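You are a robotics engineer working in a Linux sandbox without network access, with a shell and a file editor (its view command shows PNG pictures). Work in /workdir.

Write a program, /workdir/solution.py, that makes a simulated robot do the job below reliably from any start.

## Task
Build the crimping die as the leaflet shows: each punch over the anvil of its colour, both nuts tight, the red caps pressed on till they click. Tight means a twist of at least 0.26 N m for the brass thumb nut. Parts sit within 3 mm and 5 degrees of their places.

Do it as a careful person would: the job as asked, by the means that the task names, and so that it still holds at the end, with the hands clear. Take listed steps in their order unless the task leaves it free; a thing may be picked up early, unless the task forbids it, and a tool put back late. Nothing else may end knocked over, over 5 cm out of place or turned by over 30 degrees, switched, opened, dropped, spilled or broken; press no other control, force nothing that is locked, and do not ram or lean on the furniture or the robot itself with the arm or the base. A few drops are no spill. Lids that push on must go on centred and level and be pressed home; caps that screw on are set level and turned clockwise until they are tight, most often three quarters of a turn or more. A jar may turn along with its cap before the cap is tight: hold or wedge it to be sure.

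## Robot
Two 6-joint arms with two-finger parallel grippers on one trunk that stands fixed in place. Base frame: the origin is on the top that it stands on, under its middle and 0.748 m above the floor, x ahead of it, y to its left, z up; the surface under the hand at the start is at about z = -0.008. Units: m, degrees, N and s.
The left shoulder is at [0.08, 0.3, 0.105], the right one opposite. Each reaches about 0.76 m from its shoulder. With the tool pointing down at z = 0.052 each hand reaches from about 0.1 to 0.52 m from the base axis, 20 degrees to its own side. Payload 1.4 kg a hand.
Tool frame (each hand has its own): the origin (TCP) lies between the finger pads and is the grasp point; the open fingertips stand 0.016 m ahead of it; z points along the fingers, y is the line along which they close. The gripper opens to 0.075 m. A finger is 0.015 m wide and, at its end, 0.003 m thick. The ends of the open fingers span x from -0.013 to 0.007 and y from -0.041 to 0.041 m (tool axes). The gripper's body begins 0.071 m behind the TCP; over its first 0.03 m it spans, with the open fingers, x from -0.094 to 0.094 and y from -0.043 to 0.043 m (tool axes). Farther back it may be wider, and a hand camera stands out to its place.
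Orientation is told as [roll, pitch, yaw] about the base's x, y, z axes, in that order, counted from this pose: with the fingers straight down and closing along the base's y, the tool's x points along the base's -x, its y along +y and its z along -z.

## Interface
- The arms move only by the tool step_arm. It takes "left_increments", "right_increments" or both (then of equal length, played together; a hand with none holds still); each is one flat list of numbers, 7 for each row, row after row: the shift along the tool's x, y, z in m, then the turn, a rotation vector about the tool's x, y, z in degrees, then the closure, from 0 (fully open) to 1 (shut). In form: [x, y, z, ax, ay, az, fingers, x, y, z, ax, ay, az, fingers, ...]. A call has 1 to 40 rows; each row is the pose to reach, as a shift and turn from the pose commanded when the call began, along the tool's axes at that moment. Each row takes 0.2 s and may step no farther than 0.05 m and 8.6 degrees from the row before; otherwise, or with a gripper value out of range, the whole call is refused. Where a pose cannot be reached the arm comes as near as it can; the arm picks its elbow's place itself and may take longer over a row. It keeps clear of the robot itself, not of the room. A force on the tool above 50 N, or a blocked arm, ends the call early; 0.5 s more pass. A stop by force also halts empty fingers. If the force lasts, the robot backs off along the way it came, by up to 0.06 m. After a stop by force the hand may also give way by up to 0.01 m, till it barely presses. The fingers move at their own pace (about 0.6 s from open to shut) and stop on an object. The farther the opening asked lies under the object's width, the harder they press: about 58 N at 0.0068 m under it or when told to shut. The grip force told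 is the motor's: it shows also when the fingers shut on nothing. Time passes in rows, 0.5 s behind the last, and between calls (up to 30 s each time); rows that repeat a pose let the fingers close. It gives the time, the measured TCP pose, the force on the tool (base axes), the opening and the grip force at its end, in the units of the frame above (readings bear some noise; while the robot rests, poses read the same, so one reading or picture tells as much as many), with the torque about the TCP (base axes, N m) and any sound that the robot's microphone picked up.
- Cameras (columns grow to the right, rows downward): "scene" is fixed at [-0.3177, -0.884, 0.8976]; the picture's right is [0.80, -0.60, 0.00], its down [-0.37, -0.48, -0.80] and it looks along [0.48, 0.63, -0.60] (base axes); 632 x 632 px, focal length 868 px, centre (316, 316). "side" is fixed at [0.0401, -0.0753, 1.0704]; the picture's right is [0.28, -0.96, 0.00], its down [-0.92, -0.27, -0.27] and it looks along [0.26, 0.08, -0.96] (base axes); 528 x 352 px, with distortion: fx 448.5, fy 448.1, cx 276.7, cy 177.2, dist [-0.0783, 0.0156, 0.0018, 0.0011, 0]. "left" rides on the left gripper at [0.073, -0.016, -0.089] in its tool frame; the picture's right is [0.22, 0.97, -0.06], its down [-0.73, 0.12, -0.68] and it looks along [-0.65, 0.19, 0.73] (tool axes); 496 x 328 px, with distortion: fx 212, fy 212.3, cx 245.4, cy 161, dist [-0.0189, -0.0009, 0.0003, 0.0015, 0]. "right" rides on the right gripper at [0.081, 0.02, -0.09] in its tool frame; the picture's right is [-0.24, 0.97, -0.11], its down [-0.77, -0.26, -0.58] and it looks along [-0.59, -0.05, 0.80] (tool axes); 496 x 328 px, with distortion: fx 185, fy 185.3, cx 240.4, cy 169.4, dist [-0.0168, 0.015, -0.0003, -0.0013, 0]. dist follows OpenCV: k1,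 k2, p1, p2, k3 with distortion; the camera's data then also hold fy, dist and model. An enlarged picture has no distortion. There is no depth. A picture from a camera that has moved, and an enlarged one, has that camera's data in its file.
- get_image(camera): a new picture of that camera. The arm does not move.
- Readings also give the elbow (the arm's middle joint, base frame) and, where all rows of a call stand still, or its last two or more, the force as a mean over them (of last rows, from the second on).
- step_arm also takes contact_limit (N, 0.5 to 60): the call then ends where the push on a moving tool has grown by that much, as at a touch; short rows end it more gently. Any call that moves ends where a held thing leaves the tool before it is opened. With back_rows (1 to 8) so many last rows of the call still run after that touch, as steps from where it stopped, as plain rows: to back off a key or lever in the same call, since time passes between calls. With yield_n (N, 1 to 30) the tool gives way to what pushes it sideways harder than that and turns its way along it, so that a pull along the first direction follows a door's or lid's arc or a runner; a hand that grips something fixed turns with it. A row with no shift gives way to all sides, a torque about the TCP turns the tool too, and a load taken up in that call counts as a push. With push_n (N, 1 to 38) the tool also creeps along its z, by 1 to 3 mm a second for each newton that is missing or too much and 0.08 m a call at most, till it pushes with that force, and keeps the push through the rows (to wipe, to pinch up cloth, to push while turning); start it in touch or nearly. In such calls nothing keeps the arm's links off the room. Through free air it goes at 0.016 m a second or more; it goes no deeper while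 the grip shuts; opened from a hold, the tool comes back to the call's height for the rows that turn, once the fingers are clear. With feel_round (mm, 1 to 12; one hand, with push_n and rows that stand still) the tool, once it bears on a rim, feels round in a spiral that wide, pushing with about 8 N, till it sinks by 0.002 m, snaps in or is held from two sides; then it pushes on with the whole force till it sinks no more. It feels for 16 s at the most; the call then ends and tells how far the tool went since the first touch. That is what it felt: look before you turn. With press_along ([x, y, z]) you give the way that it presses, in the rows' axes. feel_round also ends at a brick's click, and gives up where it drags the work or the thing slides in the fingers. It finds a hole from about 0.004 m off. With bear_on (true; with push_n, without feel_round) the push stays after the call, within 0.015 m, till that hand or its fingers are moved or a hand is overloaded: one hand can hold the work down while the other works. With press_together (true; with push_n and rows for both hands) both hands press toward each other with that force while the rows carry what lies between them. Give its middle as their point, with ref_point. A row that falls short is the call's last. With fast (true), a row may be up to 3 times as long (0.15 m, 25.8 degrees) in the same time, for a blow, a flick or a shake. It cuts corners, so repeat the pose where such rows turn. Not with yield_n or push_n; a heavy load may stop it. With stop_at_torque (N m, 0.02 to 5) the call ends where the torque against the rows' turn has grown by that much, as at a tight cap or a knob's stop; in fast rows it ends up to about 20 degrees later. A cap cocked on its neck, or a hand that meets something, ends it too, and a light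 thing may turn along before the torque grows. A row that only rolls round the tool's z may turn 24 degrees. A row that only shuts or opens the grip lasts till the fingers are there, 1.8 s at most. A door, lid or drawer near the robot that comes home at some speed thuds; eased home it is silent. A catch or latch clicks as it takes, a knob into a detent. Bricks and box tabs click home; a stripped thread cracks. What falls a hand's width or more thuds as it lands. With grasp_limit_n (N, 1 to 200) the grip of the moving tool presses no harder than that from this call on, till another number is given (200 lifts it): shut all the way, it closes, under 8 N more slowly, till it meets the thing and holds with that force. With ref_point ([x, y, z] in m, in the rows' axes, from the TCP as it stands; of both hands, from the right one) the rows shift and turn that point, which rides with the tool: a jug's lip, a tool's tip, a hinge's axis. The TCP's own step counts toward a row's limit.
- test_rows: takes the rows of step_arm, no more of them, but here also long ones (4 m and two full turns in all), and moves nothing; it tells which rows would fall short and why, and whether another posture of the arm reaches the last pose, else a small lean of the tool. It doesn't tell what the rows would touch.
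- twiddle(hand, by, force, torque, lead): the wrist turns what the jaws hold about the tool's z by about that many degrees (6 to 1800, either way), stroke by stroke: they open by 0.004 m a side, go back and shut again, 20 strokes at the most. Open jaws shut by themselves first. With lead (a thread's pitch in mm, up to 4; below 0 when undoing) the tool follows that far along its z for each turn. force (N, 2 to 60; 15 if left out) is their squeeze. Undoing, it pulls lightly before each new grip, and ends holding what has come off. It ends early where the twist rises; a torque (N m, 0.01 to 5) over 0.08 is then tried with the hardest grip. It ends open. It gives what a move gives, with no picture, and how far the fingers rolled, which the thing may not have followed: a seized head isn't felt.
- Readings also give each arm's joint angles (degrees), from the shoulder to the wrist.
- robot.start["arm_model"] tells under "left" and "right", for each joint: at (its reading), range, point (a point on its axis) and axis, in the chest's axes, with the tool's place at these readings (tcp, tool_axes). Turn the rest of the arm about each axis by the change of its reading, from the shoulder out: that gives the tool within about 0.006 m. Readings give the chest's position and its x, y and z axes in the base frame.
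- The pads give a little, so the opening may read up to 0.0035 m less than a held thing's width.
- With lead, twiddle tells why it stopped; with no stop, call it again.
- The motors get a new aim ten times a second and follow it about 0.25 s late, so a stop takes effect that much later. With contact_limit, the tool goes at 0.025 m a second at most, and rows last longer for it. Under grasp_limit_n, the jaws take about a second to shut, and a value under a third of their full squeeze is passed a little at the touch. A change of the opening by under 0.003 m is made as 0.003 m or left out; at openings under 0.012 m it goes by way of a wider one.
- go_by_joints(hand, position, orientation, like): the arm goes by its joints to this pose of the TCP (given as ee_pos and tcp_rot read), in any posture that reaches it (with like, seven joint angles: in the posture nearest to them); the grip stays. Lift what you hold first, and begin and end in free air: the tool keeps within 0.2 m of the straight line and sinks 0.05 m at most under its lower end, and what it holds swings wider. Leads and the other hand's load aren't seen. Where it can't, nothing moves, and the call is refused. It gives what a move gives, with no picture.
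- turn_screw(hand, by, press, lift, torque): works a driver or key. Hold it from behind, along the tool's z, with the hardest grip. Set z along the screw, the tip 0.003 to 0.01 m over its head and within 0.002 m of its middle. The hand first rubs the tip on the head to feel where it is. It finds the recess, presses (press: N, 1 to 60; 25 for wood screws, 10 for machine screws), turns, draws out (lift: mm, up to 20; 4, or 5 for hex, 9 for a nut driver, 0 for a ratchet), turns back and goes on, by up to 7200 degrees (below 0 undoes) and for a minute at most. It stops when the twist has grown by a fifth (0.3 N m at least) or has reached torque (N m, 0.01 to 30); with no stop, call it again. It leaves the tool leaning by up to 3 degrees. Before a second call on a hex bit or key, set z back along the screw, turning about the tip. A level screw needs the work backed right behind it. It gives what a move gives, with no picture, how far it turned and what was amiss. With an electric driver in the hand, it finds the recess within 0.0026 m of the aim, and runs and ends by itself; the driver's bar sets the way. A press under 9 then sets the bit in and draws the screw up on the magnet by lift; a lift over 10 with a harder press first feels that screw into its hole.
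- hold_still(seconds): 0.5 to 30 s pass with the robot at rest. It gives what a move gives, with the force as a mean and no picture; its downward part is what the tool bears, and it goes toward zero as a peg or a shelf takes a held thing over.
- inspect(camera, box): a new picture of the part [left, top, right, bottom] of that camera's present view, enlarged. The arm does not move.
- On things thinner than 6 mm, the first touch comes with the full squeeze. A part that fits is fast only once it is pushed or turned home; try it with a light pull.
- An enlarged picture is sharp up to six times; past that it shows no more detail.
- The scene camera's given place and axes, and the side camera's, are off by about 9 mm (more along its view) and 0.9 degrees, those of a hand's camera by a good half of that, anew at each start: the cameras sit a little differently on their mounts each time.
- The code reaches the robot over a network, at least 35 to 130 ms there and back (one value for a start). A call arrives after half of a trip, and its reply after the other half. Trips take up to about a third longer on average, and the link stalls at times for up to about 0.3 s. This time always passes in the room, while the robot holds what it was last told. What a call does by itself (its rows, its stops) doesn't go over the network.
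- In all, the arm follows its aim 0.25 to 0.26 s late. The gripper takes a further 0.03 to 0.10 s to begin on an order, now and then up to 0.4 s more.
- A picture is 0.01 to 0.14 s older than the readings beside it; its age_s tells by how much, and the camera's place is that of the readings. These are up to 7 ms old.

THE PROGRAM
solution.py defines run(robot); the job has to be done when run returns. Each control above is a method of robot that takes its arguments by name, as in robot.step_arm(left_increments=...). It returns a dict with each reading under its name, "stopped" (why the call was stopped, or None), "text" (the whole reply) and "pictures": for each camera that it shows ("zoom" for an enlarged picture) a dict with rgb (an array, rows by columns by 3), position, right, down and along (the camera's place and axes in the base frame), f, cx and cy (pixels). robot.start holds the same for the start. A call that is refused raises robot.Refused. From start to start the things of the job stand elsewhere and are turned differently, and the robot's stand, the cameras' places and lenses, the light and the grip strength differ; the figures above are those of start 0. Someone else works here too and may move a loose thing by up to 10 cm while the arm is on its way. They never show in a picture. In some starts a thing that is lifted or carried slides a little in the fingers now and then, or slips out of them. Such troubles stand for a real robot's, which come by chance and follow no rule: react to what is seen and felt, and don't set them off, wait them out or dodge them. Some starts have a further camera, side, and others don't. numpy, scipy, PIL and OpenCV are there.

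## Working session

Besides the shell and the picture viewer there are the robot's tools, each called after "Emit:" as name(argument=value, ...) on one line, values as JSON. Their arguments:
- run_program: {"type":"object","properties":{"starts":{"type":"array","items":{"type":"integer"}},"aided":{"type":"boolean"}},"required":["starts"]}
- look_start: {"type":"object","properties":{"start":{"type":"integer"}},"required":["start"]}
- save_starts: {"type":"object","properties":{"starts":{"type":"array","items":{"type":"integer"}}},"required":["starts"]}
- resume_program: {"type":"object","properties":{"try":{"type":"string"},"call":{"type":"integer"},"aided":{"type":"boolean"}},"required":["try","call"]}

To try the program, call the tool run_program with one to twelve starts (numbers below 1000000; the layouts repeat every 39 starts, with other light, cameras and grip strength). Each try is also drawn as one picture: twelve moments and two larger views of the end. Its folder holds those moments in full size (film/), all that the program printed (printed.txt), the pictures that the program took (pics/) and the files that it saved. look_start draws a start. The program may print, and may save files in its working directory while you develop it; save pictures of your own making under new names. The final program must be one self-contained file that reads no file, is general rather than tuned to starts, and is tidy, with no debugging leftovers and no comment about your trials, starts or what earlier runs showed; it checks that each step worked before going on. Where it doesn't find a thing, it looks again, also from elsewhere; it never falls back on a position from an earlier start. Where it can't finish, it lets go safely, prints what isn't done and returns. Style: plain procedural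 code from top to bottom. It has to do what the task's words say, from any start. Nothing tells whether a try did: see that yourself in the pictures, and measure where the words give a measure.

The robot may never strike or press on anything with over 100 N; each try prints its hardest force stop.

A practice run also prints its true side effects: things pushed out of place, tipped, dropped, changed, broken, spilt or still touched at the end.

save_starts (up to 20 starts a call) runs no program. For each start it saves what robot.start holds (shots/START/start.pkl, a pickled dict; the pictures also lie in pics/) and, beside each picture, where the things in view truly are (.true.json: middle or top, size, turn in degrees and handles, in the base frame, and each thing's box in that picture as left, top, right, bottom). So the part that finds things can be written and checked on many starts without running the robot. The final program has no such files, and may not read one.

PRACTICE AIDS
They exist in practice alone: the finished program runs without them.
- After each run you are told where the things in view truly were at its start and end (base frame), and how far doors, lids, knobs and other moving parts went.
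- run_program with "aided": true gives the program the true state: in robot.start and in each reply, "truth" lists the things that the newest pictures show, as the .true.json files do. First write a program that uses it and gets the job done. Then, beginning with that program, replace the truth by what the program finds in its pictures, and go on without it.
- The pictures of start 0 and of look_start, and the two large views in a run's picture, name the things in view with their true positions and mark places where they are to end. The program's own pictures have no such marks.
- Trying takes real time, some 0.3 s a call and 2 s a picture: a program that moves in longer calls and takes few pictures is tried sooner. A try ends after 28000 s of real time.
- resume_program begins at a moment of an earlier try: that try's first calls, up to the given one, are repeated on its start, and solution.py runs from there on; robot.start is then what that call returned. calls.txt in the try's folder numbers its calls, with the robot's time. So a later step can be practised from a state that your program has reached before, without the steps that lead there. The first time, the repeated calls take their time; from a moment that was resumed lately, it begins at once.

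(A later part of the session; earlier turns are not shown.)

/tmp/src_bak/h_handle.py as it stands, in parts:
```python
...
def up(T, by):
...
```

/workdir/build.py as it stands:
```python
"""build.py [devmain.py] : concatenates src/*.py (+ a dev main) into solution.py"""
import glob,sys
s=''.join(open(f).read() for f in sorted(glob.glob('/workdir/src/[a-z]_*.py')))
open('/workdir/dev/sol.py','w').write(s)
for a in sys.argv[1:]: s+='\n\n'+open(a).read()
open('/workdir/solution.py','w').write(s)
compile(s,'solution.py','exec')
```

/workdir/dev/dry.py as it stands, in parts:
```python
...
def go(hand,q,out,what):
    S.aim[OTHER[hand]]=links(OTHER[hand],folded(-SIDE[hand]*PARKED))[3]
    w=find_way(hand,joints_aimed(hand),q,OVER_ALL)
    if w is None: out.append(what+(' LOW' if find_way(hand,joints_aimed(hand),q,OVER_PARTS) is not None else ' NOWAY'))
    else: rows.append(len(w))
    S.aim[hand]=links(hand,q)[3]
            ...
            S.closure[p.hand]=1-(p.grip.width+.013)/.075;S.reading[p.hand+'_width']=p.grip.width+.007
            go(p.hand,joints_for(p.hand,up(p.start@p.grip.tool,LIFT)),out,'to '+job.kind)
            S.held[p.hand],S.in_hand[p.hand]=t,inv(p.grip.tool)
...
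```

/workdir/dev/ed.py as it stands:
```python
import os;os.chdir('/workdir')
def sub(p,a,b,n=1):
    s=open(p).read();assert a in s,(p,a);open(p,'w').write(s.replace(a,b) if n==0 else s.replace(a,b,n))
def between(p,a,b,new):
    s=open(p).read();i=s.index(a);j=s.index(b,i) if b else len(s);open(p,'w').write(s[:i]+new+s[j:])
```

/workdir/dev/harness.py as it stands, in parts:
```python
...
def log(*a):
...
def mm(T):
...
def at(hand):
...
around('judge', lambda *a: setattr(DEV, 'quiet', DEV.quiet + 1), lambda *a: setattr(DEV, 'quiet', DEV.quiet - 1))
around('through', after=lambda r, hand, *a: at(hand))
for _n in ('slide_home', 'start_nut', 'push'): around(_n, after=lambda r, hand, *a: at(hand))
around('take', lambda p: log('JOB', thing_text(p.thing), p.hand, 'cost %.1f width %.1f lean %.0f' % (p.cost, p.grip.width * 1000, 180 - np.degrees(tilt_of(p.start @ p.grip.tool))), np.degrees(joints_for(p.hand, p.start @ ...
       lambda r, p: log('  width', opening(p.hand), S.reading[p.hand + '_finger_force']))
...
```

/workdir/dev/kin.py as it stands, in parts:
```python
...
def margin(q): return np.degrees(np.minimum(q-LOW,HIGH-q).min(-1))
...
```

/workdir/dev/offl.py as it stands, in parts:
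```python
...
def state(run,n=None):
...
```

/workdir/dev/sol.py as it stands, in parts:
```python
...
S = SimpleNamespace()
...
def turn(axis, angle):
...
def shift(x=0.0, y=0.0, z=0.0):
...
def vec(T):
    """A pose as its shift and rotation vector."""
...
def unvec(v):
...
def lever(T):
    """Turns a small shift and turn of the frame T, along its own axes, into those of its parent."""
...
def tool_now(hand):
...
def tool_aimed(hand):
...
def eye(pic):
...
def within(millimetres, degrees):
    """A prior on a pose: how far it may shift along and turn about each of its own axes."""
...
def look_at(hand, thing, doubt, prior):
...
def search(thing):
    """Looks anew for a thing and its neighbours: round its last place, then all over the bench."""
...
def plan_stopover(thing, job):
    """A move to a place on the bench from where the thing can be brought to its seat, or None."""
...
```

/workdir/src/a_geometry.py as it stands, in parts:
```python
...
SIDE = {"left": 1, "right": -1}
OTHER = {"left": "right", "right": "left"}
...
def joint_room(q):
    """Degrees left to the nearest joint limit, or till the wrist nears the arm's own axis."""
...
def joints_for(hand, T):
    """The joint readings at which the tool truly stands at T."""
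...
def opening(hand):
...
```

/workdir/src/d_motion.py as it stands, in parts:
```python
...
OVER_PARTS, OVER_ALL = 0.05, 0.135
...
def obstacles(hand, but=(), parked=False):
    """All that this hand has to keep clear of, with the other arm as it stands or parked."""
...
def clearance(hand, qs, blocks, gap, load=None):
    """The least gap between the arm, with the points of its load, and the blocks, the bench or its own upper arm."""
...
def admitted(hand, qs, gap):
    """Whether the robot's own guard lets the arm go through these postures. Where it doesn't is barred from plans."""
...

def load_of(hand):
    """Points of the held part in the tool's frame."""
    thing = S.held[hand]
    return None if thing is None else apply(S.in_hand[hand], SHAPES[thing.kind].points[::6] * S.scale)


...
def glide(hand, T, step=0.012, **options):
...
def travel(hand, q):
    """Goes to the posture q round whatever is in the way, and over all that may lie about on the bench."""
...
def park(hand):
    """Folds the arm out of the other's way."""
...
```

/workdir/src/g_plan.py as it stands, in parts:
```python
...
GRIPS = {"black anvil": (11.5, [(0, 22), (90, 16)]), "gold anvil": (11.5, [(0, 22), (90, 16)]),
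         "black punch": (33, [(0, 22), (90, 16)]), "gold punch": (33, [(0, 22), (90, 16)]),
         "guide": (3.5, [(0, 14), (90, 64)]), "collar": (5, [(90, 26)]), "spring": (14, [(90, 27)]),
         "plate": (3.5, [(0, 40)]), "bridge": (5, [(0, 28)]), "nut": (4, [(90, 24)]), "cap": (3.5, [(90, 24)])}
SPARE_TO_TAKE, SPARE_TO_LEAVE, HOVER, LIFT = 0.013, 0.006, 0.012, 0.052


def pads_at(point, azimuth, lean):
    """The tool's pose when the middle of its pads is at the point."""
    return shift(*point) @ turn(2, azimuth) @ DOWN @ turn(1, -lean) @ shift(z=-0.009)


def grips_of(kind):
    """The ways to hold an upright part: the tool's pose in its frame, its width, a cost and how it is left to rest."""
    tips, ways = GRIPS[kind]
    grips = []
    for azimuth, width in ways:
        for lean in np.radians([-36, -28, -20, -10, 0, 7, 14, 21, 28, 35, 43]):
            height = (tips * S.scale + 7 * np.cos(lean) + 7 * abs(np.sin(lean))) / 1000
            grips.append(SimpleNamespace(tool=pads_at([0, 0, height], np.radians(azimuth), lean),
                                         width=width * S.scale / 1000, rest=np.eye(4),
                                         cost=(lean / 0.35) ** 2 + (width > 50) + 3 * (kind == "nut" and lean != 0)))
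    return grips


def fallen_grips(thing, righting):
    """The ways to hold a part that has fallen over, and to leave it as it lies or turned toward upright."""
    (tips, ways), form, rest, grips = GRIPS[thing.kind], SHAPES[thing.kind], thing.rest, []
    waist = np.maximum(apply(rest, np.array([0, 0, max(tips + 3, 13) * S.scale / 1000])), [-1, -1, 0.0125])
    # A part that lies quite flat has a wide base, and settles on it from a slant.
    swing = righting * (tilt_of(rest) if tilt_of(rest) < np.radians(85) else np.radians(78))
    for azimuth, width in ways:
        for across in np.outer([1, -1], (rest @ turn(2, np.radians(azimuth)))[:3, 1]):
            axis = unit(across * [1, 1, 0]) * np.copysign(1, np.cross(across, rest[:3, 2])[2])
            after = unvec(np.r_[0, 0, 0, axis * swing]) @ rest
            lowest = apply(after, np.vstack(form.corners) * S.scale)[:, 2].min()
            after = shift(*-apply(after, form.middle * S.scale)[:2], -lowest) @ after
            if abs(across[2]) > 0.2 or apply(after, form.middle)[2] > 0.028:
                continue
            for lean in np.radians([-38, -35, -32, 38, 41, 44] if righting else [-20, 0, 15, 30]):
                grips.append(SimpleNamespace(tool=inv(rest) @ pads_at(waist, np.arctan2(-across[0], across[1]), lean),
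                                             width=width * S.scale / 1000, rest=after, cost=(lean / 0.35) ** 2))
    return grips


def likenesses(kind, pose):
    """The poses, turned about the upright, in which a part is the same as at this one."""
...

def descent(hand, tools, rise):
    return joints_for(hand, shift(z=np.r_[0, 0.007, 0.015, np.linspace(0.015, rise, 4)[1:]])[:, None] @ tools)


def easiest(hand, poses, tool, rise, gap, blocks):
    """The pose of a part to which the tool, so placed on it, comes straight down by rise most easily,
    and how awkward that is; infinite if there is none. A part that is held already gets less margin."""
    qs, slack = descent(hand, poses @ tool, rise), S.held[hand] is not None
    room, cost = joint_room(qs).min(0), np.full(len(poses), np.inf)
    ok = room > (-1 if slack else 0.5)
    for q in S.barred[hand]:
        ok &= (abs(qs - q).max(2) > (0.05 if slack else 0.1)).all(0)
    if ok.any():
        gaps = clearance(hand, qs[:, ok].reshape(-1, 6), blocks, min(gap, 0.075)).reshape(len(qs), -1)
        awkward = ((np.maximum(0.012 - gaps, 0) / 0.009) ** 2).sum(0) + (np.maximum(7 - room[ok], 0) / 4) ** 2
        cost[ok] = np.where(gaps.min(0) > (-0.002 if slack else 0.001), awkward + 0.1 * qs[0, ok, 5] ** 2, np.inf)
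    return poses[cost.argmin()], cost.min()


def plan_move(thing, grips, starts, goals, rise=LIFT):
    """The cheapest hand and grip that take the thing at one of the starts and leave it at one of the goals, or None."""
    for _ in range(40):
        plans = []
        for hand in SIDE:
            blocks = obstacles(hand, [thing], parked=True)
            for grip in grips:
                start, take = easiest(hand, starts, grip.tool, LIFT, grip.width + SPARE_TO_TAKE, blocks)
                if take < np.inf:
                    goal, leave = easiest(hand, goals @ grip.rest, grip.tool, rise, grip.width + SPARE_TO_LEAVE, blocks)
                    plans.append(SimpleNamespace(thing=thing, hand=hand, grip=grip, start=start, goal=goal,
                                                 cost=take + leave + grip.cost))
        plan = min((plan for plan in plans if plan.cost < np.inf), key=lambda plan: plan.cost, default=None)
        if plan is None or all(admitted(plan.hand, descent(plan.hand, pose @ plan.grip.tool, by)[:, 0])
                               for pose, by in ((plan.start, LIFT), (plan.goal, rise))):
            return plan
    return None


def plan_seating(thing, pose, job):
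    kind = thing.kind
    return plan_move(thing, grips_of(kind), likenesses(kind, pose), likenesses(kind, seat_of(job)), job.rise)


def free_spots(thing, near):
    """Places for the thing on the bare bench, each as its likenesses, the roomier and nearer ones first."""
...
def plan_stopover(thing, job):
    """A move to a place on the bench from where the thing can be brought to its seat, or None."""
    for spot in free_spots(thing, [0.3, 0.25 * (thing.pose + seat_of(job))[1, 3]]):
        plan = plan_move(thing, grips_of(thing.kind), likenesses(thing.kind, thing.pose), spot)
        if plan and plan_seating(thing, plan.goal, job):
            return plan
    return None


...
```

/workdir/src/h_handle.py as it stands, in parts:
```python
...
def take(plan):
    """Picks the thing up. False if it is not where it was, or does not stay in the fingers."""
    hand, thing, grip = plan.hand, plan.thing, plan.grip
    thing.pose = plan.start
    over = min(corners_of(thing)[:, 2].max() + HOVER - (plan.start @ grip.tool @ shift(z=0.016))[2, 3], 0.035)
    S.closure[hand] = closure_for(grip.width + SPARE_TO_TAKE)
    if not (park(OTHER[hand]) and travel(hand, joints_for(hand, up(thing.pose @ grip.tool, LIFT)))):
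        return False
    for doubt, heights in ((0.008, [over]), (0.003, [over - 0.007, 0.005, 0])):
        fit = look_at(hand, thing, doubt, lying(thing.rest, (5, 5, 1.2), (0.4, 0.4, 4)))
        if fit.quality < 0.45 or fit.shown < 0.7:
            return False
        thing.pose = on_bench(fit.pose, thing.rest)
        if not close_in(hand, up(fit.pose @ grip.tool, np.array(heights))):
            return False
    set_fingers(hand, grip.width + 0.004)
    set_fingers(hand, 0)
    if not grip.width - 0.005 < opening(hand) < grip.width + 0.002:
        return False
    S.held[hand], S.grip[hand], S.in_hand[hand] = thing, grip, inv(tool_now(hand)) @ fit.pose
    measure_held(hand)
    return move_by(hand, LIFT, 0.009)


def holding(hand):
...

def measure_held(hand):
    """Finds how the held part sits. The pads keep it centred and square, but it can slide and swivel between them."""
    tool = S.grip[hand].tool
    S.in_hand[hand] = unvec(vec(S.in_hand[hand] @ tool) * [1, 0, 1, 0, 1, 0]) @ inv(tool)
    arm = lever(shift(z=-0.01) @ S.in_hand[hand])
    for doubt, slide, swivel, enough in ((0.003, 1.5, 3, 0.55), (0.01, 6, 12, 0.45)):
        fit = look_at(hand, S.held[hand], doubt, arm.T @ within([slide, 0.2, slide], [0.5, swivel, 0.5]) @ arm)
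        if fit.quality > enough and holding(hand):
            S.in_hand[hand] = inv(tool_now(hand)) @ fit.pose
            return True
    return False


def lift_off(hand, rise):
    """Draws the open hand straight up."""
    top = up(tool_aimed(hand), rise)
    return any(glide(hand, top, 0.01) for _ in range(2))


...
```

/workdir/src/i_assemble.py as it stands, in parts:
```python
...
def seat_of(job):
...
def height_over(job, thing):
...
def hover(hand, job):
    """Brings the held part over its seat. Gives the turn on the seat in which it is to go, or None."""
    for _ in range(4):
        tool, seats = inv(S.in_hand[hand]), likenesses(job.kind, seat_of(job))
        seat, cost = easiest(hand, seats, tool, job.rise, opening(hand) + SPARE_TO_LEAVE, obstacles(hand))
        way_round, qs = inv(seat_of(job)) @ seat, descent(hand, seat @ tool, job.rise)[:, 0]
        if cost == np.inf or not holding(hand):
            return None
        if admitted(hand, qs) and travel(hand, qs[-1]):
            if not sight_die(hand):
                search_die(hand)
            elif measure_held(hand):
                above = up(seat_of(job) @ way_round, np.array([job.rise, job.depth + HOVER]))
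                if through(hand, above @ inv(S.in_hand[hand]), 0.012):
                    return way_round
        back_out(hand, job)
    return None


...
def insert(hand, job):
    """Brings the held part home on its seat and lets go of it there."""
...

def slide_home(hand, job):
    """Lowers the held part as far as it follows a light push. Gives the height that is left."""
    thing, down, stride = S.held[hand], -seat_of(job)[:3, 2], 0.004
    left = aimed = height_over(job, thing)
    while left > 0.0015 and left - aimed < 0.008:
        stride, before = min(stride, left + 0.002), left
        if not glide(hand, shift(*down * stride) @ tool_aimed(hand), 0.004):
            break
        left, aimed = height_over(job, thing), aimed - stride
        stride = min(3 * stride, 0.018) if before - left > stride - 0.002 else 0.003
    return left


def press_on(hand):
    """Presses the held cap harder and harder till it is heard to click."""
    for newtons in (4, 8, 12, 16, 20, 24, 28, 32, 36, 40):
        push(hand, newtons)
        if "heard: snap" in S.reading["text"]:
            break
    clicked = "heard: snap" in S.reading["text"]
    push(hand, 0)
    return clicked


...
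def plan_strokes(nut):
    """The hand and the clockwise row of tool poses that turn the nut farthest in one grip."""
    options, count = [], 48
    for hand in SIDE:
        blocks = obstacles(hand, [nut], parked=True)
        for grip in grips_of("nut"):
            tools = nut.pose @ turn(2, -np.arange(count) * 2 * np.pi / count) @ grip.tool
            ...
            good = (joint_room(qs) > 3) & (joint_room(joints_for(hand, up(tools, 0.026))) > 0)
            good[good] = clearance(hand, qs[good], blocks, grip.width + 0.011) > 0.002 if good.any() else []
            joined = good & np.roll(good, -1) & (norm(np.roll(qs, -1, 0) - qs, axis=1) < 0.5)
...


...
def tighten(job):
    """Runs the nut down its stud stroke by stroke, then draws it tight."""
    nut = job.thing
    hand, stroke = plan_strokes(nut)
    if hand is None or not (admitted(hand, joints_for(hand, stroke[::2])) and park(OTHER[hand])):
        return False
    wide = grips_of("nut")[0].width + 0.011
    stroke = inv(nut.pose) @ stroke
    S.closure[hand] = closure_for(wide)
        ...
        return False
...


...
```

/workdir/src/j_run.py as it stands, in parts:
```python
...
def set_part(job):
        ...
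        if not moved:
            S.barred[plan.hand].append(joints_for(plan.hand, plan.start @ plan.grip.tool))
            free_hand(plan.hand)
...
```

View /workdir/pics/a.png

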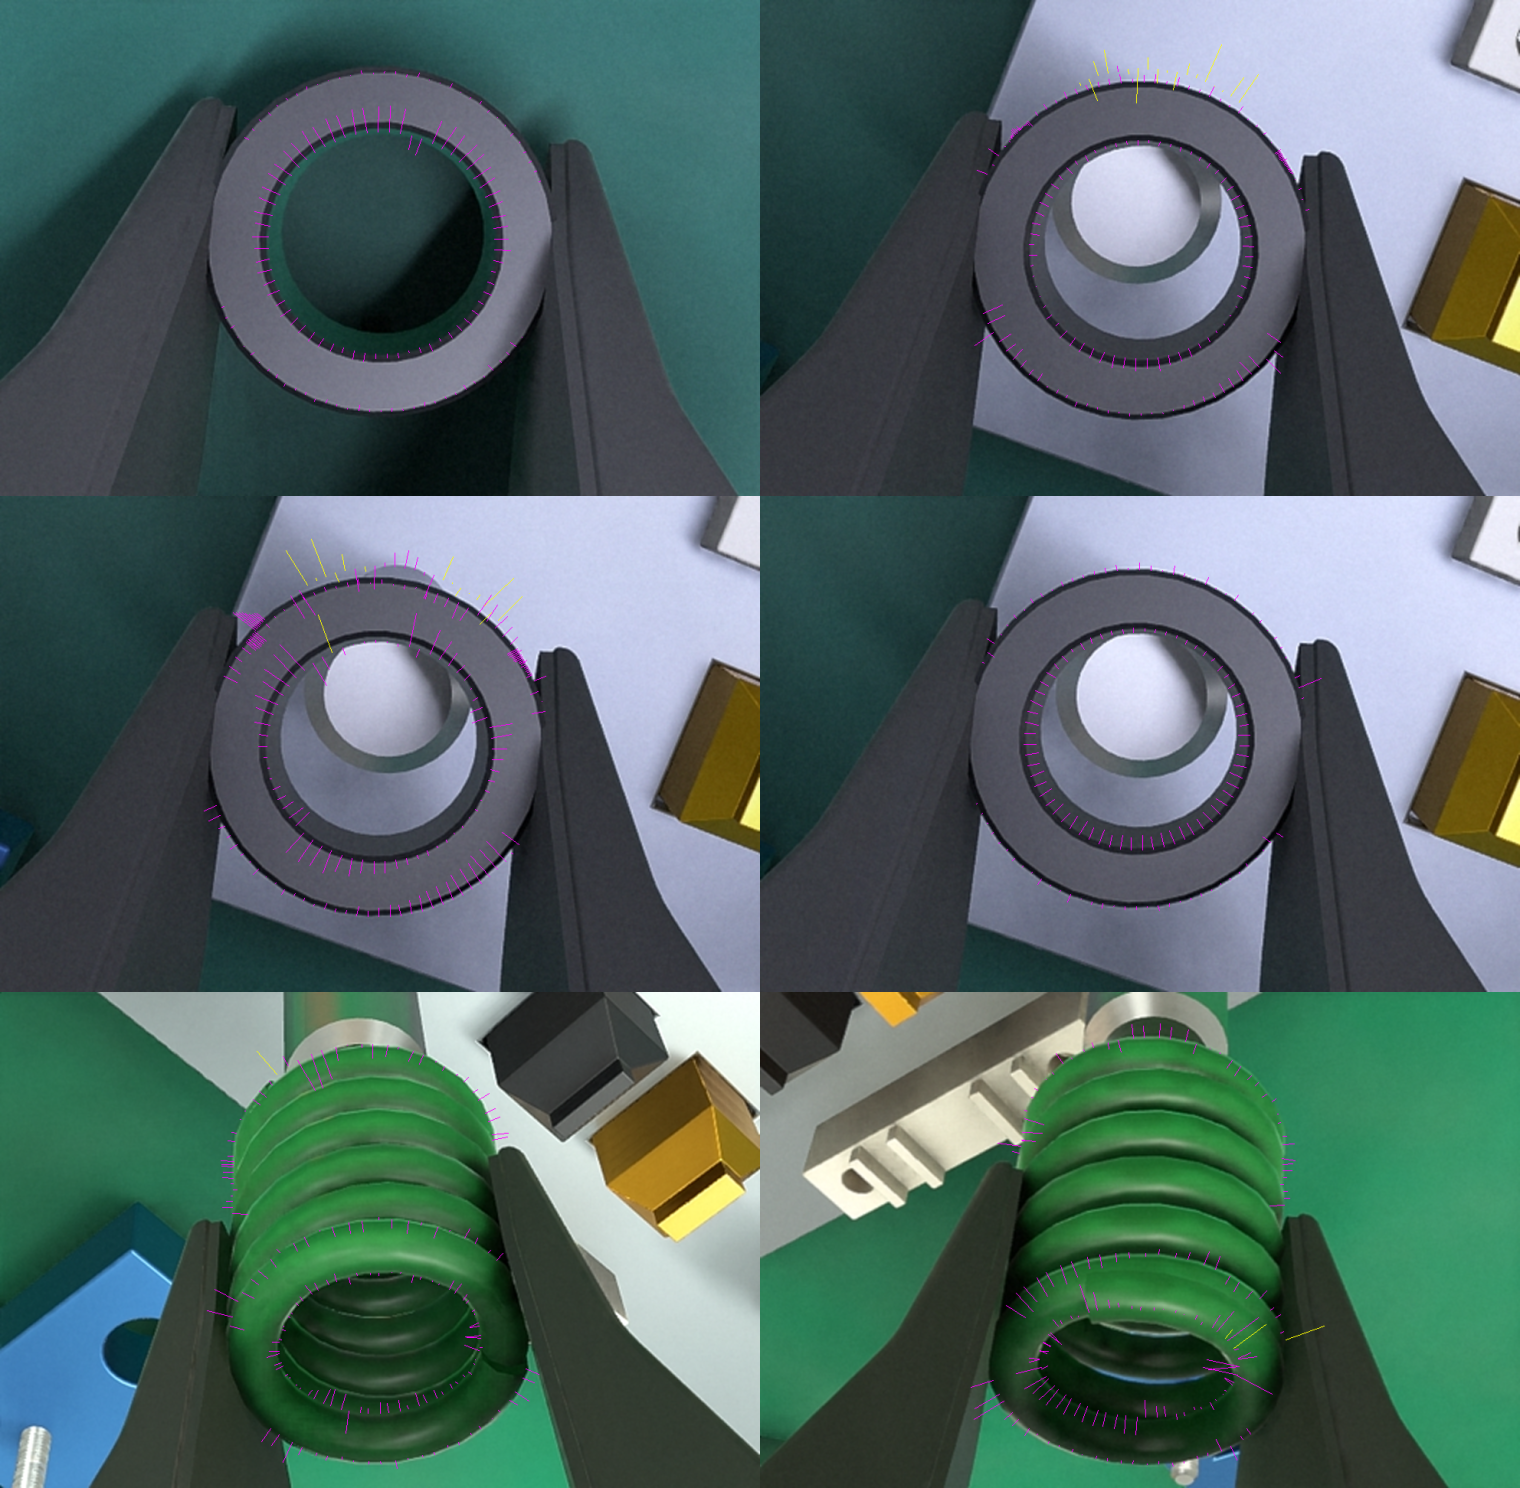

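```bash
cd /workdir && cat > dev/sw2.py <<'E'
import sys,glob,re,numpy as np,collections
st=collections.defaultdict(list)
for d in sorted(sum([glob.glob(f'/workdir/runs/{a}*') for a in sys.argv[1:]],[])):
    try: L=open(d+'/log.txt').read().split('\n')
    except: continue
    k=0
    for l in L:
        if ' JOB ' in l: k=0;job=l
        m=re.search(r'fit#(\d+) (.*) held q (\S+) shown \S+ \[(.*)\]',l)
        if m:
            v=np.array(m[4].split(),float);sw=v[3:5][abs(v[3:5]).argmax()];kind=m[2].split()[-1]
            if k<3: st[kind,k].append([np.linalg.norm(v[:3]),sw,float(m[3])])
            if k in(1,2) and (abs(sw)>1.8 or np.linalg.norm(v[:3])>2): print(d[14:],m[1],kind,k,'q',m[3],v.round(1),re.search(r'lean \d+',job)[0])
            k+=1
for kind in sorted({k for k,_ in st}):
    print(kind,*['| n%d d%.1f sw%.1f±%.1f q%.2f'%(len(a),np.median(a[:,0]),a[:,1].mean(),a[:,1].std(),a[:,2].mean()) for a in (np.array(st[kind,k]) for k in range(3))])
E
python3 dev/sw2.py 032 033 039
```

```text
032_start1 14 anvil 2 q 0.96 [ 1.2  0.  -0.   0.  -2.4 -0. ] lean 7
032_start11 3 anvil 1 q 0.85 [-0.1  1.6 -0.6  2.   0.3  0.1] lean 7
032_start11 72 plate 1 q 0.71 [-0.4  0.  -2.   0.1  0.8  0.4] lean 28
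032_start2 49 spring 1 q 0.51 [-2.9 -0.1 -2.1  0.   0.5  0. ] lean 0
032_start2 50 spring 2 q 0.79 [ 0.   0.2 -7.3  0.  -0.6  0. ] lean 0
032_start2 84 punch 1 q 0.67 [ 2.  -0.  -1.9 -0.4  0.4  0.2] lean 7
032_start9 62 spring 1 q 0.80 [-0.9 -0.3  2.7 -0.2 -2.3 -0.1] lean 0
033_start0 48 collar 1 q 0.69 [-0.2  0.  -0.6 -2.3 -0.2 -0. ] lean 20
033_start10 40 collar 1 q 0.73 [-0.2  0.  -0.9 -2.5 -0.5  0. ] lean 20
033_start10 58 spring 1 q 0.83 [-0.3 -0.5  1.6 -2.5  0.2  0. ] lean 10
033_start10 122 nut 1 q 0.29 [-0.1  1.4  3.4  1.  -0.1  0. ] lean 0
033_start10 123 nut 2 q 0.85 [-0.  -1.5 -7.6 -3.  -0.  -0. ] lean 0
033_start12 22 guide 1 q 0.87 [ 0.1 -0.4  0.  -3.   0.1 -0.2] lean 14
033_start12 49 spring 1 q 0.83 [-0.1  1.8 -1.   1.  -0.2 -0. ] lean 7
033_start7 86 punch 1 q 0.82 [ 0.4  1.4 -0.6  1.9  0.2 -0.2] lean 7
033_start7 87 punch 2 q 0.85 [-0.1  1.5  0.   1.9  0.2 -0.2] lean 7
039_start15 95 punch 1 q 0.77 [-2.  -0.3  1.2 -0.4  1.  -0.2] lean 7
039_start15 109 punch 1 q 0.90 [ 1.4 -0.  -0.  -0.  -2.  -0. ] lean 14
039_start15 110 punch 2 q 0.87 [ 1.4 -0.1  0.1 -0.1 -2.  -0.1] lean 14
039_start18 4 anvil 1 q 0.95 [ 0.7 -0.1  0.5 -0.1 -2.7 -0.1] lean 7
039_start18 41 collar 1 q 0.89 [ 0.1 -1.2  2.5 -2.7 -0.  -0. ] lean 36
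039_start19 13 anvil 1 q 0.78 [ 0.4  0.  -1.8  0.  -2.8  0. ] lean 14
039_start19 67 plate 1 q 0.87 [ 0.4  0.  -3.8 -0.1 -1.4 -0. ] lean 7
anvil | n40 d0.5 sw0.1±0.7 q0.89 | n40 d0.2 sw-0.2±0.9 q0.90 | n38 d0.2 sw-0.1±0.6 q0.91
bridge | n20 d0.7 sw-0.0±0.2 q0.80 | n20 d0.2 sw0.1±0.3 q0.81 | n16 d0.1 sw0.0±0.3 q0.80
cap | n30 d0.4 sw0.0±0.2 q0.93 | n30 d0.2 sw0.0±0.2 q0.92 | n30 d0.1 sw0.0±0.2 q0.92
collar | n34 d0.6 sw-0.0±0.6 q0.85 | n34 d0.2 sw-0.1±0.8 q0.86 | n34 d0.1 sw-0.0±0.3 q0.87
guide | n20 d0.5 sw-0.2±0.3 q0.80 | n20 d0.3 sw0.0±0.8 q0.75 | n17 d0.1 sw-0.1±0.2 q0.77
nut | n33 d0.5 sw0.0±0.4 q0.67 | n33 d0.2 sw0.1±0.3 q0.67 | n32 d0.1 sw-0.1±0.5 q0.68
plate | n17 d0.6 sw-0.1±0.2 q0.86 | n17 d0.4 sw0.1±0.5 q0.84 | n17 d0.1 sw-0.1±0.3 q0.85
punch | n36 d0.8 sw0.2±1.0 q0.86 | n36 d0.6 sw0.1±0.9 q0.85 | n33 d0.5 sw0.0±0.8 q0.85
spring | n36 d0.8 sw0.0±1.0 q0.77 | n36 d0.7 sw0.0±0.8 q0.78 | n35 d0.2 sw-0.2±0.3 q0.78
```

```bash
cd /workdir && python3 - <<'E'
import sys;sys.path.insert(0,'dev')
from ed import *
between('src/h_handle.py','def measure_held','def lift_off','''def measure_held(hand):
    """Finds how the held part sits. The pads keep it centred and square, but it can slide and swivel between them.
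    A slight swivel is hard to see, so it is not carried over from one look to the next."""
    pads = S.grip[hand].tool @ PADS
    slip = vec(inv(PADS) @ S.in_hand[hand] @ pads)
    S.in_hand[hand] = PADS @ unvec(slip * [1, 0, 1, 0, abs(slip[4]) > np.radians(5), 0]) @ inv(pads)
    arm = lever(inv(PADS) @ S.in_hand[hand])
    for doubt, slide, swivel, enough in ((0.003, 1.5, 2, 0.55), (0.01, 6, 12, 0.45)):
        fit = look_at(hand, S.held[hand], doubt, arm.T @ within([slide, 0.2, slide], [0.5, swivel, 0.5]) @ arm)
        if fit.quality > enough and holding(hand):
            S.in_hand[hand] = inv(tool_now(hand)) @ fit.pose
            return True
    return False


''')
between('src/i_assemble.py','def slide_home','def press_on','''def slide_home(hand, job):
    """Lowers the held part as far as it follows a light push, rocking it where it binds. Gives the height that is left."""
    thing, down, stride = S.held[hand], -seat_of(job)[:3, 2], 0.004
    left = aimed = height_over(job, thing)
    rocks = list(np.radians([3, -6, 9, -12, 6]))
    while left > 0.0015:
        stride, before = min(stride, left + 0.002), left
        if left - aimed < 0.008:
            aim, aimed = shift(*down * stride) @ tool_aimed(hand), aimed - stride
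        elif rocks and 0.003 < left < job.depth - 0.007:
            aim = tool_aimed(hand) @ PADS @ turn(1, rocks.pop(0)) @ inv(PADS)
        else:
            break
        if not glide(hand, aim, 0.004):
            break
        left = height_over(job, thing)
        stride = min(3 * stride, 0.018) if before - left > stride - 0.002 else 0.003
    return left


''')
sub('src/g_plan.py','''SPARE_TO_TAKE, SPARE_TO_LEAVE, HOVER, LIFT = 0.013, 0.006, 0.012, 0.052
''','''SPARE_TO_TAKE, SPARE_TO_LEAVE, HOVER, LIFT = 0.013, 0.006, 0.012, 0.052
PADS = shift(z=0.009)
''')
sub('src/g_plan.py','turn(1, -lean) @ shift(z=-0.009)','turn(1, -lean) @ inv(PADS)')
E
sed -n 70,100p src/b_shapes.py
```

```text
def punch(tip):
    return shape([(rect(tip, 5.5, 0.15), rect(4.93, 6.96, 8.1), (1, 0)), box(4.93, 6.96, 8.1, 30.45, ends=(0, 0)),
                  box(7.9, 10.85, 30.45, 40.85)])


PILLAR, POCKET, STUD, PIN, PIN_ROW = 68, 14, 36, 24, -34
PINS = both(lambda g: post(2.48, 20, 29, 1, g * PIN, PIN_ROW))
SHAPES = {
    "shoe": shape([box(89.7, 47.78, 0.35, 19.7)] + PINS + both(lambda g: post(7.97, 20, 100, 2, g * PILLAR)),
                  both(lambda g: [rect(8.9, 11.85, 19.7, g * POCKET)]), 2),
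    "black anvil": anvil(1.45),
    "gold anvil": anvil(2.52),
    "guide": shape([box(31.95, 6.97, 0.4, 13.95)] + both(lambda g: [box(1.1, 6.95, 13.95, 17.9, g * x) for x in (9.5, 18.5)]),
                   both(lambda g: [ring(3.13, z, g * PIN) for z in (0.4, 13.95)])),
    "collar": shape([cone(13, 13, 0.45, 17.5)], [ring(8.55, 17.5)]),
    "spring": shape([cone(13.3, 13.3, 4, 28, ends=(0, 0))], [ring(11.15, 31.6), ring(11.15, 2.4)], wire=2.24),
    "plate": shape([box(83.83, 19.8, 0.35, 15.7)] + both(lambda g: post(2.95, 16, 42, 1, g * STUD)),
                   both(lambda g: [ring(8.7, 15.7, g * PILLAR), rect(5.6, 7.57, 15.7, g * POCKET)]), 1.5),
    "black punch": punch(2.9),
    "gold punch": punch(3.95),
    "bridge": shape([box(45.9, 13.9, 12.1, 17.85), cone(4, 4, 18, 24, ends=(0, 0)), cone(9, 9, 24.2, 27.6)]
                    + both(lambda g: [box(9.9, 13.9, 0.3, 12.1, g * STUD, ends=(1, 0))]),
                    both(lambda g: [ring(3.65, 17.85, g * STUD)])),
    "nut": shape([cone(6.5, 6.5, 0, 6.5, ends=(1, 0)), cone(12.2, 12.2, 6.5, 17.6)], [ring(3.47, 17.6), ring(3.47, 0)]),
    "cap": shape(post(12, 0.35, 14, 2), [ring(8.3, 0.35)]),
    "block": shape([box(42, 26, 0, 38)], step=2),
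}
SHAPES["spring"].blocks = [(shift(z=0.017), np.array([0.0134, 0.0134, 0.017]), 0.0134)]


ROUND = ("collar", "spring", "nut", "cap")
```

```bash
cd /workdir && python3 - <<'E'
import sys;sys.path.insert(0,'dev')
from ed import *
between('src/g_plan.py','def grips_of','def fallen_grips','''def grips_of(kind, skews=(0,)):
    """The ways to hold an upright part: the tool's pose in its frame, as it reaches for it and as it holds it,
    its width, a cost and how it is left to rest. With a skew, one finger reaches so many millimetres deeper."""
    tips, ways = GRIPS[kind]
    grips = []
    for (azimuth, width), lean, skew in product(ways, np.radians([-36, -28, -20, -10, 0, 7, 14, 21, 28, 35, 43]), skews):
        height = max(tips * S.scale, 3 + abs(skew) * (0.5 + 9 / width)) + 7 * np.cos(lean) + 7 * abs(np.sin(lean))
        tool = pads_at([0, 0, height / 1000], np.radians(azimuth), lean)
        cost = (lean / 0.35) ** 2 + (width > 50) + abs(skew) + 3 * (kind == "nut" and lean != 0)
        grips.append(SimpleNamespace(tool=tool, reach=tool @ PADS @ turn(0, skew / width) @ inv(PADS),
                                     width=width * S.scale / 1000, rest=np.eye(4), cost=cost))
    return grips


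''')
sub('src/g_plan.py','''                grips.append(SimpleNamespace(tool=inv(rest) @ pads_at(waist, np.arctan2(-across[0], across[1]), lean),
                                             width=width * S.scale / 1000, rest=after, cost=(lean / 0.35) ** 2))
''','''                tool = inv(rest) @ pads_at(waist, np.arctan2(-across[0], across[1]), lean)
                grips.append(SimpleNamespace(tool=tool, reach=tool, width=width * S.scale / 1000, rest=after,
                                             cost=(lean / 0.35) ** 2))
''')
between('src/g_plan.py','def descent','def plan_seating','''def descent(hand, tools, rise):
    return joints_for(hand, shift(z=np.r_[np.linspace(rise, 0.015, 4), 0.007, 0])[:, None] @ tools)


def easiest(hand, poses, tool, rise, gap, blocks):
    """The pose of a part to which the tool, so placed on it, comes straight down by rise most easily,
    and how awkward that is; infinite if there is none. A part that is held already gets less margin."""
    qs, slack = descent(hand, poses @ tool, rise), S.held[hand] is not None
    room, cost = joint_room(qs).min(0), np.full(len(poses), np.inf)
    ok = room > (-1 if slack else 0.5)
    for q in S.barred[hand]:
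        ok &= (abs(qs - q).max(2) > (0.05 if slack else 0.1)).all(0)
    if ok.any():
        gaps = clearance(hand, qs[:, ok].reshape(-1, 6), blocks, min(gap, 0.075)).reshape(len(qs), -1)
        awkward = ((np.maximum(0.012 - gaps, 0) / 0.009) ** 2).sum(0) + (np.maximum(7 - room[ok], 0) / 4) ** 2
        cost[ok] = np.where(gaps.min(0) > (-0.002 if slack else 0.001), awkward + 0.1 * qs[-1, ok, 5] ** 2, np.inf)
    return poses[cost.argmin()], cost.min()


def plan_move(thing, grips, starts, goals, rise=LIFT):
    """The cheapest hand and grip that take the thing at one of the starts and leave it at one of the goals, or None."""
    blocks = {hand: obstacles(hand, [thing], parked=True) for hand in SIDE}
    for _ in range(40):
        plan, least = None, np.inf
        for grip, hand in product(sorted(grips, key=lambda grip: grip.cost), SIDE):
            if grip.cost >= least:
                break
            taking, leaving = (grip.reach, LIFT, grip.width + SPARE_TO_TAKE), (grip.tool, rise, grip.width + SPARE_TO_LEAVE)
            start, first = easiest(hand, starts, *taking, blocks[hand])
            if grip.cost + first < least:
                goal, second = easiest(hand, goals @ grip.rest, *leaving, blocks[hand])
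                if grip.cost + first + second < least:
                    least, ends = grip.cost + first + second, ((start, *taking), (goal, *leaving))
                    plan = SimpleNamespace(thing=thing, hand=hand, grip=grip, start=start, goal=goal, cost=least)
        if plan is None or all(admitted(plan.hand, descent(plan.hand, pose @ tool, by)[:, 0], gap)
                               for pose, tool, by, gap in ends):
            return plan
    return None


''')
sub('src/g_plan.py','''    for spot in free_spots(thing, [0.3, 0.25 * (thing.pose + seat_of(job))[1, 3]]):
        plan = plan_move(thing, grips_of(thing.kind), likenesses(thing.kind, thing.pose), spot)
''','''    for spot in free_spots(thing, [0.3, 0.25 * (thing.pose + seat_of(job))[1, 3]])[:25]:
        plan = plan_move(thing, grips_of(thing.kind, (0, -2, 2, -4.2, 4.2)), likenesses(thing.kind, thing.pose), spot)
''')
sub('src/h_handle.py','(plan.start @ grip.tool @ shift(z=0.016))','(plan.start @ grip.reach @ shift(z=0.016))')
sub('src/h_handle.py','up(thing.pose @ grip.tool, LIFT)','up(thing.pose @ grip.reach, LIFT)')
sub('src/h_handle.py','up(fit.pose @ grip.tool, np.array(heights))','up(fit.pose @ grip.reach, np.array(heights))')
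sub('src/j_run.py','plan.start @ plan.grip.tool','plan.start @ plan.grip.reach')
sub('src/i_assemble.py','''        tool, seats = inv(S.in_hand[hand]), likenesses(job.kind, seat_of(job))
        seat, cost = easiest(hand, seats, tool, job.rise, opening(hand) + SPARE_TO_LEAVE, obstacles(hand))
''','''        tool, gap = inv(S.in_hand[hand]), opening(hand) + SPARE_TO_LEAVE
        seat, cost = easiest(hand, likenesses(job.kind, seat_of(job)), tool, job.rise, gap, obstacles(hand))
''')
sub('src/i_assemble.py','if admitted(hand, qs) and travel(hand, qs[-1]):','if admitted(hand, qs, gap) and travel(hand, qs[0]):')
sub('src/i_assemble.py','''    nut = job.thing
    hand, stroke = plan_strokes(nut)
    if hand is None or not (admitted(hand, joints_for(hand, stroke[::2])) and park(OTHER[hand])):
        return False
    wide = grips_of("nut")[0].width + 0.011
''','''    nut, wide = job.thing, grips_of("nut")[0].width + SPARE_TO_TURN
    hand, stroke = plan_strokes(nut)
    if hand is None or not (admitted(hand, joints_for(hand, np.array([up(stroke[0], 0.026), *stroke[::2]])), wide)
                            and park(OTHER[hand])):
        return False
''')
sub('src/i_assemble.py','grip.width + 0.011','grip.width + SPARE_TO_TURN')
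sub('src/g_plan.py','SPARE_TO_TAKE, SPARE_TO_LEAVE, HOVER, LIFT = 0.013, 0.006, 0.012, 0.052','SPARE_TO_TAKE, SPARE_TO_TURN, SPARE_TO_LEAVE = 0.013, 0.011, 0.006\nHOVER, LIFT = 0.012, 0.052')
sub('dev/dry.py','q,OVER_ALL','q,.04,OVER_ALL');sub('dev/dry.py','q,OVER_PARTS','q,.04,OVER_PARTS');sub('dev/dry.py','p.start@p.grip.tool','p.start@p.grip.reach')
sub('dev/harness.py','p.start @ p.grip.tool','p.start @ p.grip.reach',0)
sub('dev/harness.py',"at(hand))\naround('take'","at(hand))\naround('take'")
E
head -20 src/a_geometry.py; sed -n '/^def plan_strokes/,/^def twist/p' src/i_assemble.py
```

```text
"""Builds the crimping die.

The arms calibrate themselves on the die shoe, find the parts by fitting their
edges in the hand cameras' pictures, and set them in the leaflet's order.
Poses are 4 x 4 matrices in a world frame whose plane z = 0 is the bench top.
Shapes are drawn in millimetres; everything else is in metres and radians.
"""
import re
from functools import lru_cache
from types import SimpleNamespace

import cv2
import numpy as np
from numpy.linalg import inv, norm
from scipy.spatial import ConvexHull
from scipy.spatial.transform import Rotation

S = SimpleNamespace()


def plan_strokes(nut):
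    """The hand and the clockwise row of tool poses that turn the nut farthest in one grip."""
    options, count = [], 48
    for hand in SIDE:
        blocks = obstacles(hand, [nut], parked=True)
        for grip in grips_of("nut"):
            tools = nut.pose @ turn(2, -np.arange(count) * 2 * np.pi / count) @ grip.tool
            qs = joints_for(hand, tools)
            good = (joint_room(qs) > 3) & (joint_room(joints_for(hand, up(tools, 0.026))) > 0)
            good[good] = clearance(hand, qs[good], blocks, grip.width + SPARE_TO_TURN) > 0.002 if good.any() else []
            joined = good & np.roll(good, -1) & (norm(np.roll(qs, -1, 0) - qs, axis=1) < 0.5)
            for first in np.flatnonzero(joined & ~np.roll(joined, 1)):
                length = np.argmin(np.roll(joined, -first))
                options.append((length / (1 + 0.1 * grip.cost), hand, np.roll(tools, -first, 0)[:length + 1]))
    return max(options, key=lambda option: option[0])[1:] if options else (None, None)


def twist(hand):
```

```bash
cd /workdir && python3 - <<'E'
import sys;sys.path.insert(0,'dev')
from ed import *
sub('src/a_geometry.py','from functools import lru_cache\n','from functools import lru_cache\nfrom itertools import product\n')
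sub('src/d_motion.py','def load_of','''def unbarred(hand, qs, margin):
    return np.all([abs(qs - q).max(-1) > margin for q in S.barred[hand]], 0)


def load_of''')
sub('src/g_plan.py','''    ok = room > (-1 if slack else 0.5)
    for q in S.barred[hand]:
        ok &= (abs(qs - q).max(2) > (0.05 if slack else 0.1)).all(0)
''','''    ok = (room > (-1 if slack else 0.5)) & np.all(unbarred(hand, qs, 0.05 if slack else 0.1), 0)
''')
sub('src/i_assemble.py','''            good = (joint_room(qs) > 3) & (joint_room(joints_for(hand, up(tools, 0.026))) > 0)
            good[good]''','''            good = (joint_room(qs) > 3) & (joint_room(joints_for(hand, up(tools, 0.026))) > 0) & unbarred(hand, qs, 0.1)
            good[good]''')
E
python3 build.py dev/harness.py; cd dev; python3 dry.py 16 17 18 0 3 4 8 20 21 22 23 24 25 26; python3 - <<'E'
from offl import *
import sol,time
sol.admitted=lambda *a:True
for run,ck,k in (('039_start16',669,2),('039_start17',302,1)):
    state(run,ck);job=S.steps[k];t=[t for t in S.things if t.kind==job.kind][0]
    for _ in range(12):
        t0=time.time();p=plan_stopover(t,job)
        if not p: print('none',time.time()-t0);break
        q=joints_for(p.hand,up(p.start@p.grip.reach,.02));S.barred[p.hand].append(q)
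        print(p.hand,'%.1f w%.0f'%(p.cost,p.grip.width*1000),mm(inv(p.grip.tool)@p.grip.reach)[3].round(),np.degrees(q).round(),'%.1fs'%(time.time()-t0))
E
```

```text
16 7s rows 16 
17 6s rows 25 via gold anvil c4
18 4s rows 16 
0 7s rows 16 
3 5s rows 16 
4 5s rows 13 
8 5s rows 14 
20 4s rows 16 (black punch unseen)
21 5s rows 13 
22 5s rows 14 
23 5s rows 15 
24 4s rows 16 
25 5s rows 13 
26 5s rows 16 
right 4.7 w14 0.0 [138. -37. 148.  62. -13. -62.] 0.3s
right 3.4 w14 0.0 [115. -18. 141.  63.   6. -40.] 0.7s
right 4.2 w14 8.0 [143. -28. 143.  65. -16. -69.] 0.2s
right 7.3 w14 -8.0 [143. -24. 142.  75.   9. 114.] 0.3s
right 4.2 w14 0.0 [123. -27. 145.  62.   0. -48.] 0.2s
right 5.5 w14 8.0 [122. -12. 137.  67.   1. -46.] 0.5s
right 1.8 w14 0.0 [130. -33. 146.  61.  -6. -54.] 0.6s
right 3.7 w14 8.0 [135. -24. 142.  65. -10. -61.] 0.5s
right 3.6 w14 8.0 [129. -20. 140.  65.  -5. -54.] 0.2s
right 7.9 w14 17.0 [127.  -5. 133.  71.  -4. -51.] 0.6s
right 10.1 w14 17.0 [122.   3. 130.  73.   1. -43.] 0.3s
right 7.3 w14 17.0 [146. -17. 138.  70. -19. -75.] 0.3s
left 3.5 w22 0.0 [-127.  -15.  142.   51.   19.  -91.] 0.3s
left 4.3 w22 0.0 [-133.  -12.  143.   50.   27.  -84.] 0.3s
left 5.5 w22 0.0 [-139.   -7.  144.   49.   35.  -77.] 0.5s
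left 5.1 w22 -5.0 [-118.  -22.  143.   50.    8. -101.] 0.4s
left 8.9 w22 5.0 [-122.  -24.  146.   44.   41.   77.] 0.6s
left 9.1 w22 11.0 [-106.  -29.  146.   40.   20.   61.] 0.6s
left 6.8 w22 -11.0 [-117.  -28.  148.   46.    6. -103.] 0.5s
left 9.2 w22 11.0 [-113.  -31.  148.   39.   29.   66.] 0.5s
left 7.6 w22 -11.0 [-107.  -26.  144.   50.   -5. -111.] 0.5s
left 6.3 w22 -5.0 [-134.  -18.  148.   46.   28.  -86.] 0.5s
left 6.3 w22 5.0 [-133.   -6.  139.   54.   27.  -82.] 0.5s
left 9.5 w22 0.0 [-123.  -17.  141.   50.   42.   83.] 0.5s
```

```bash
cd /workdir && python3 build.py dev/harness.py && python3 -c "import ast;ast.parse(open('solution.py').read())" && grep -c "def unbarred" solution.py
```

```text
1
```

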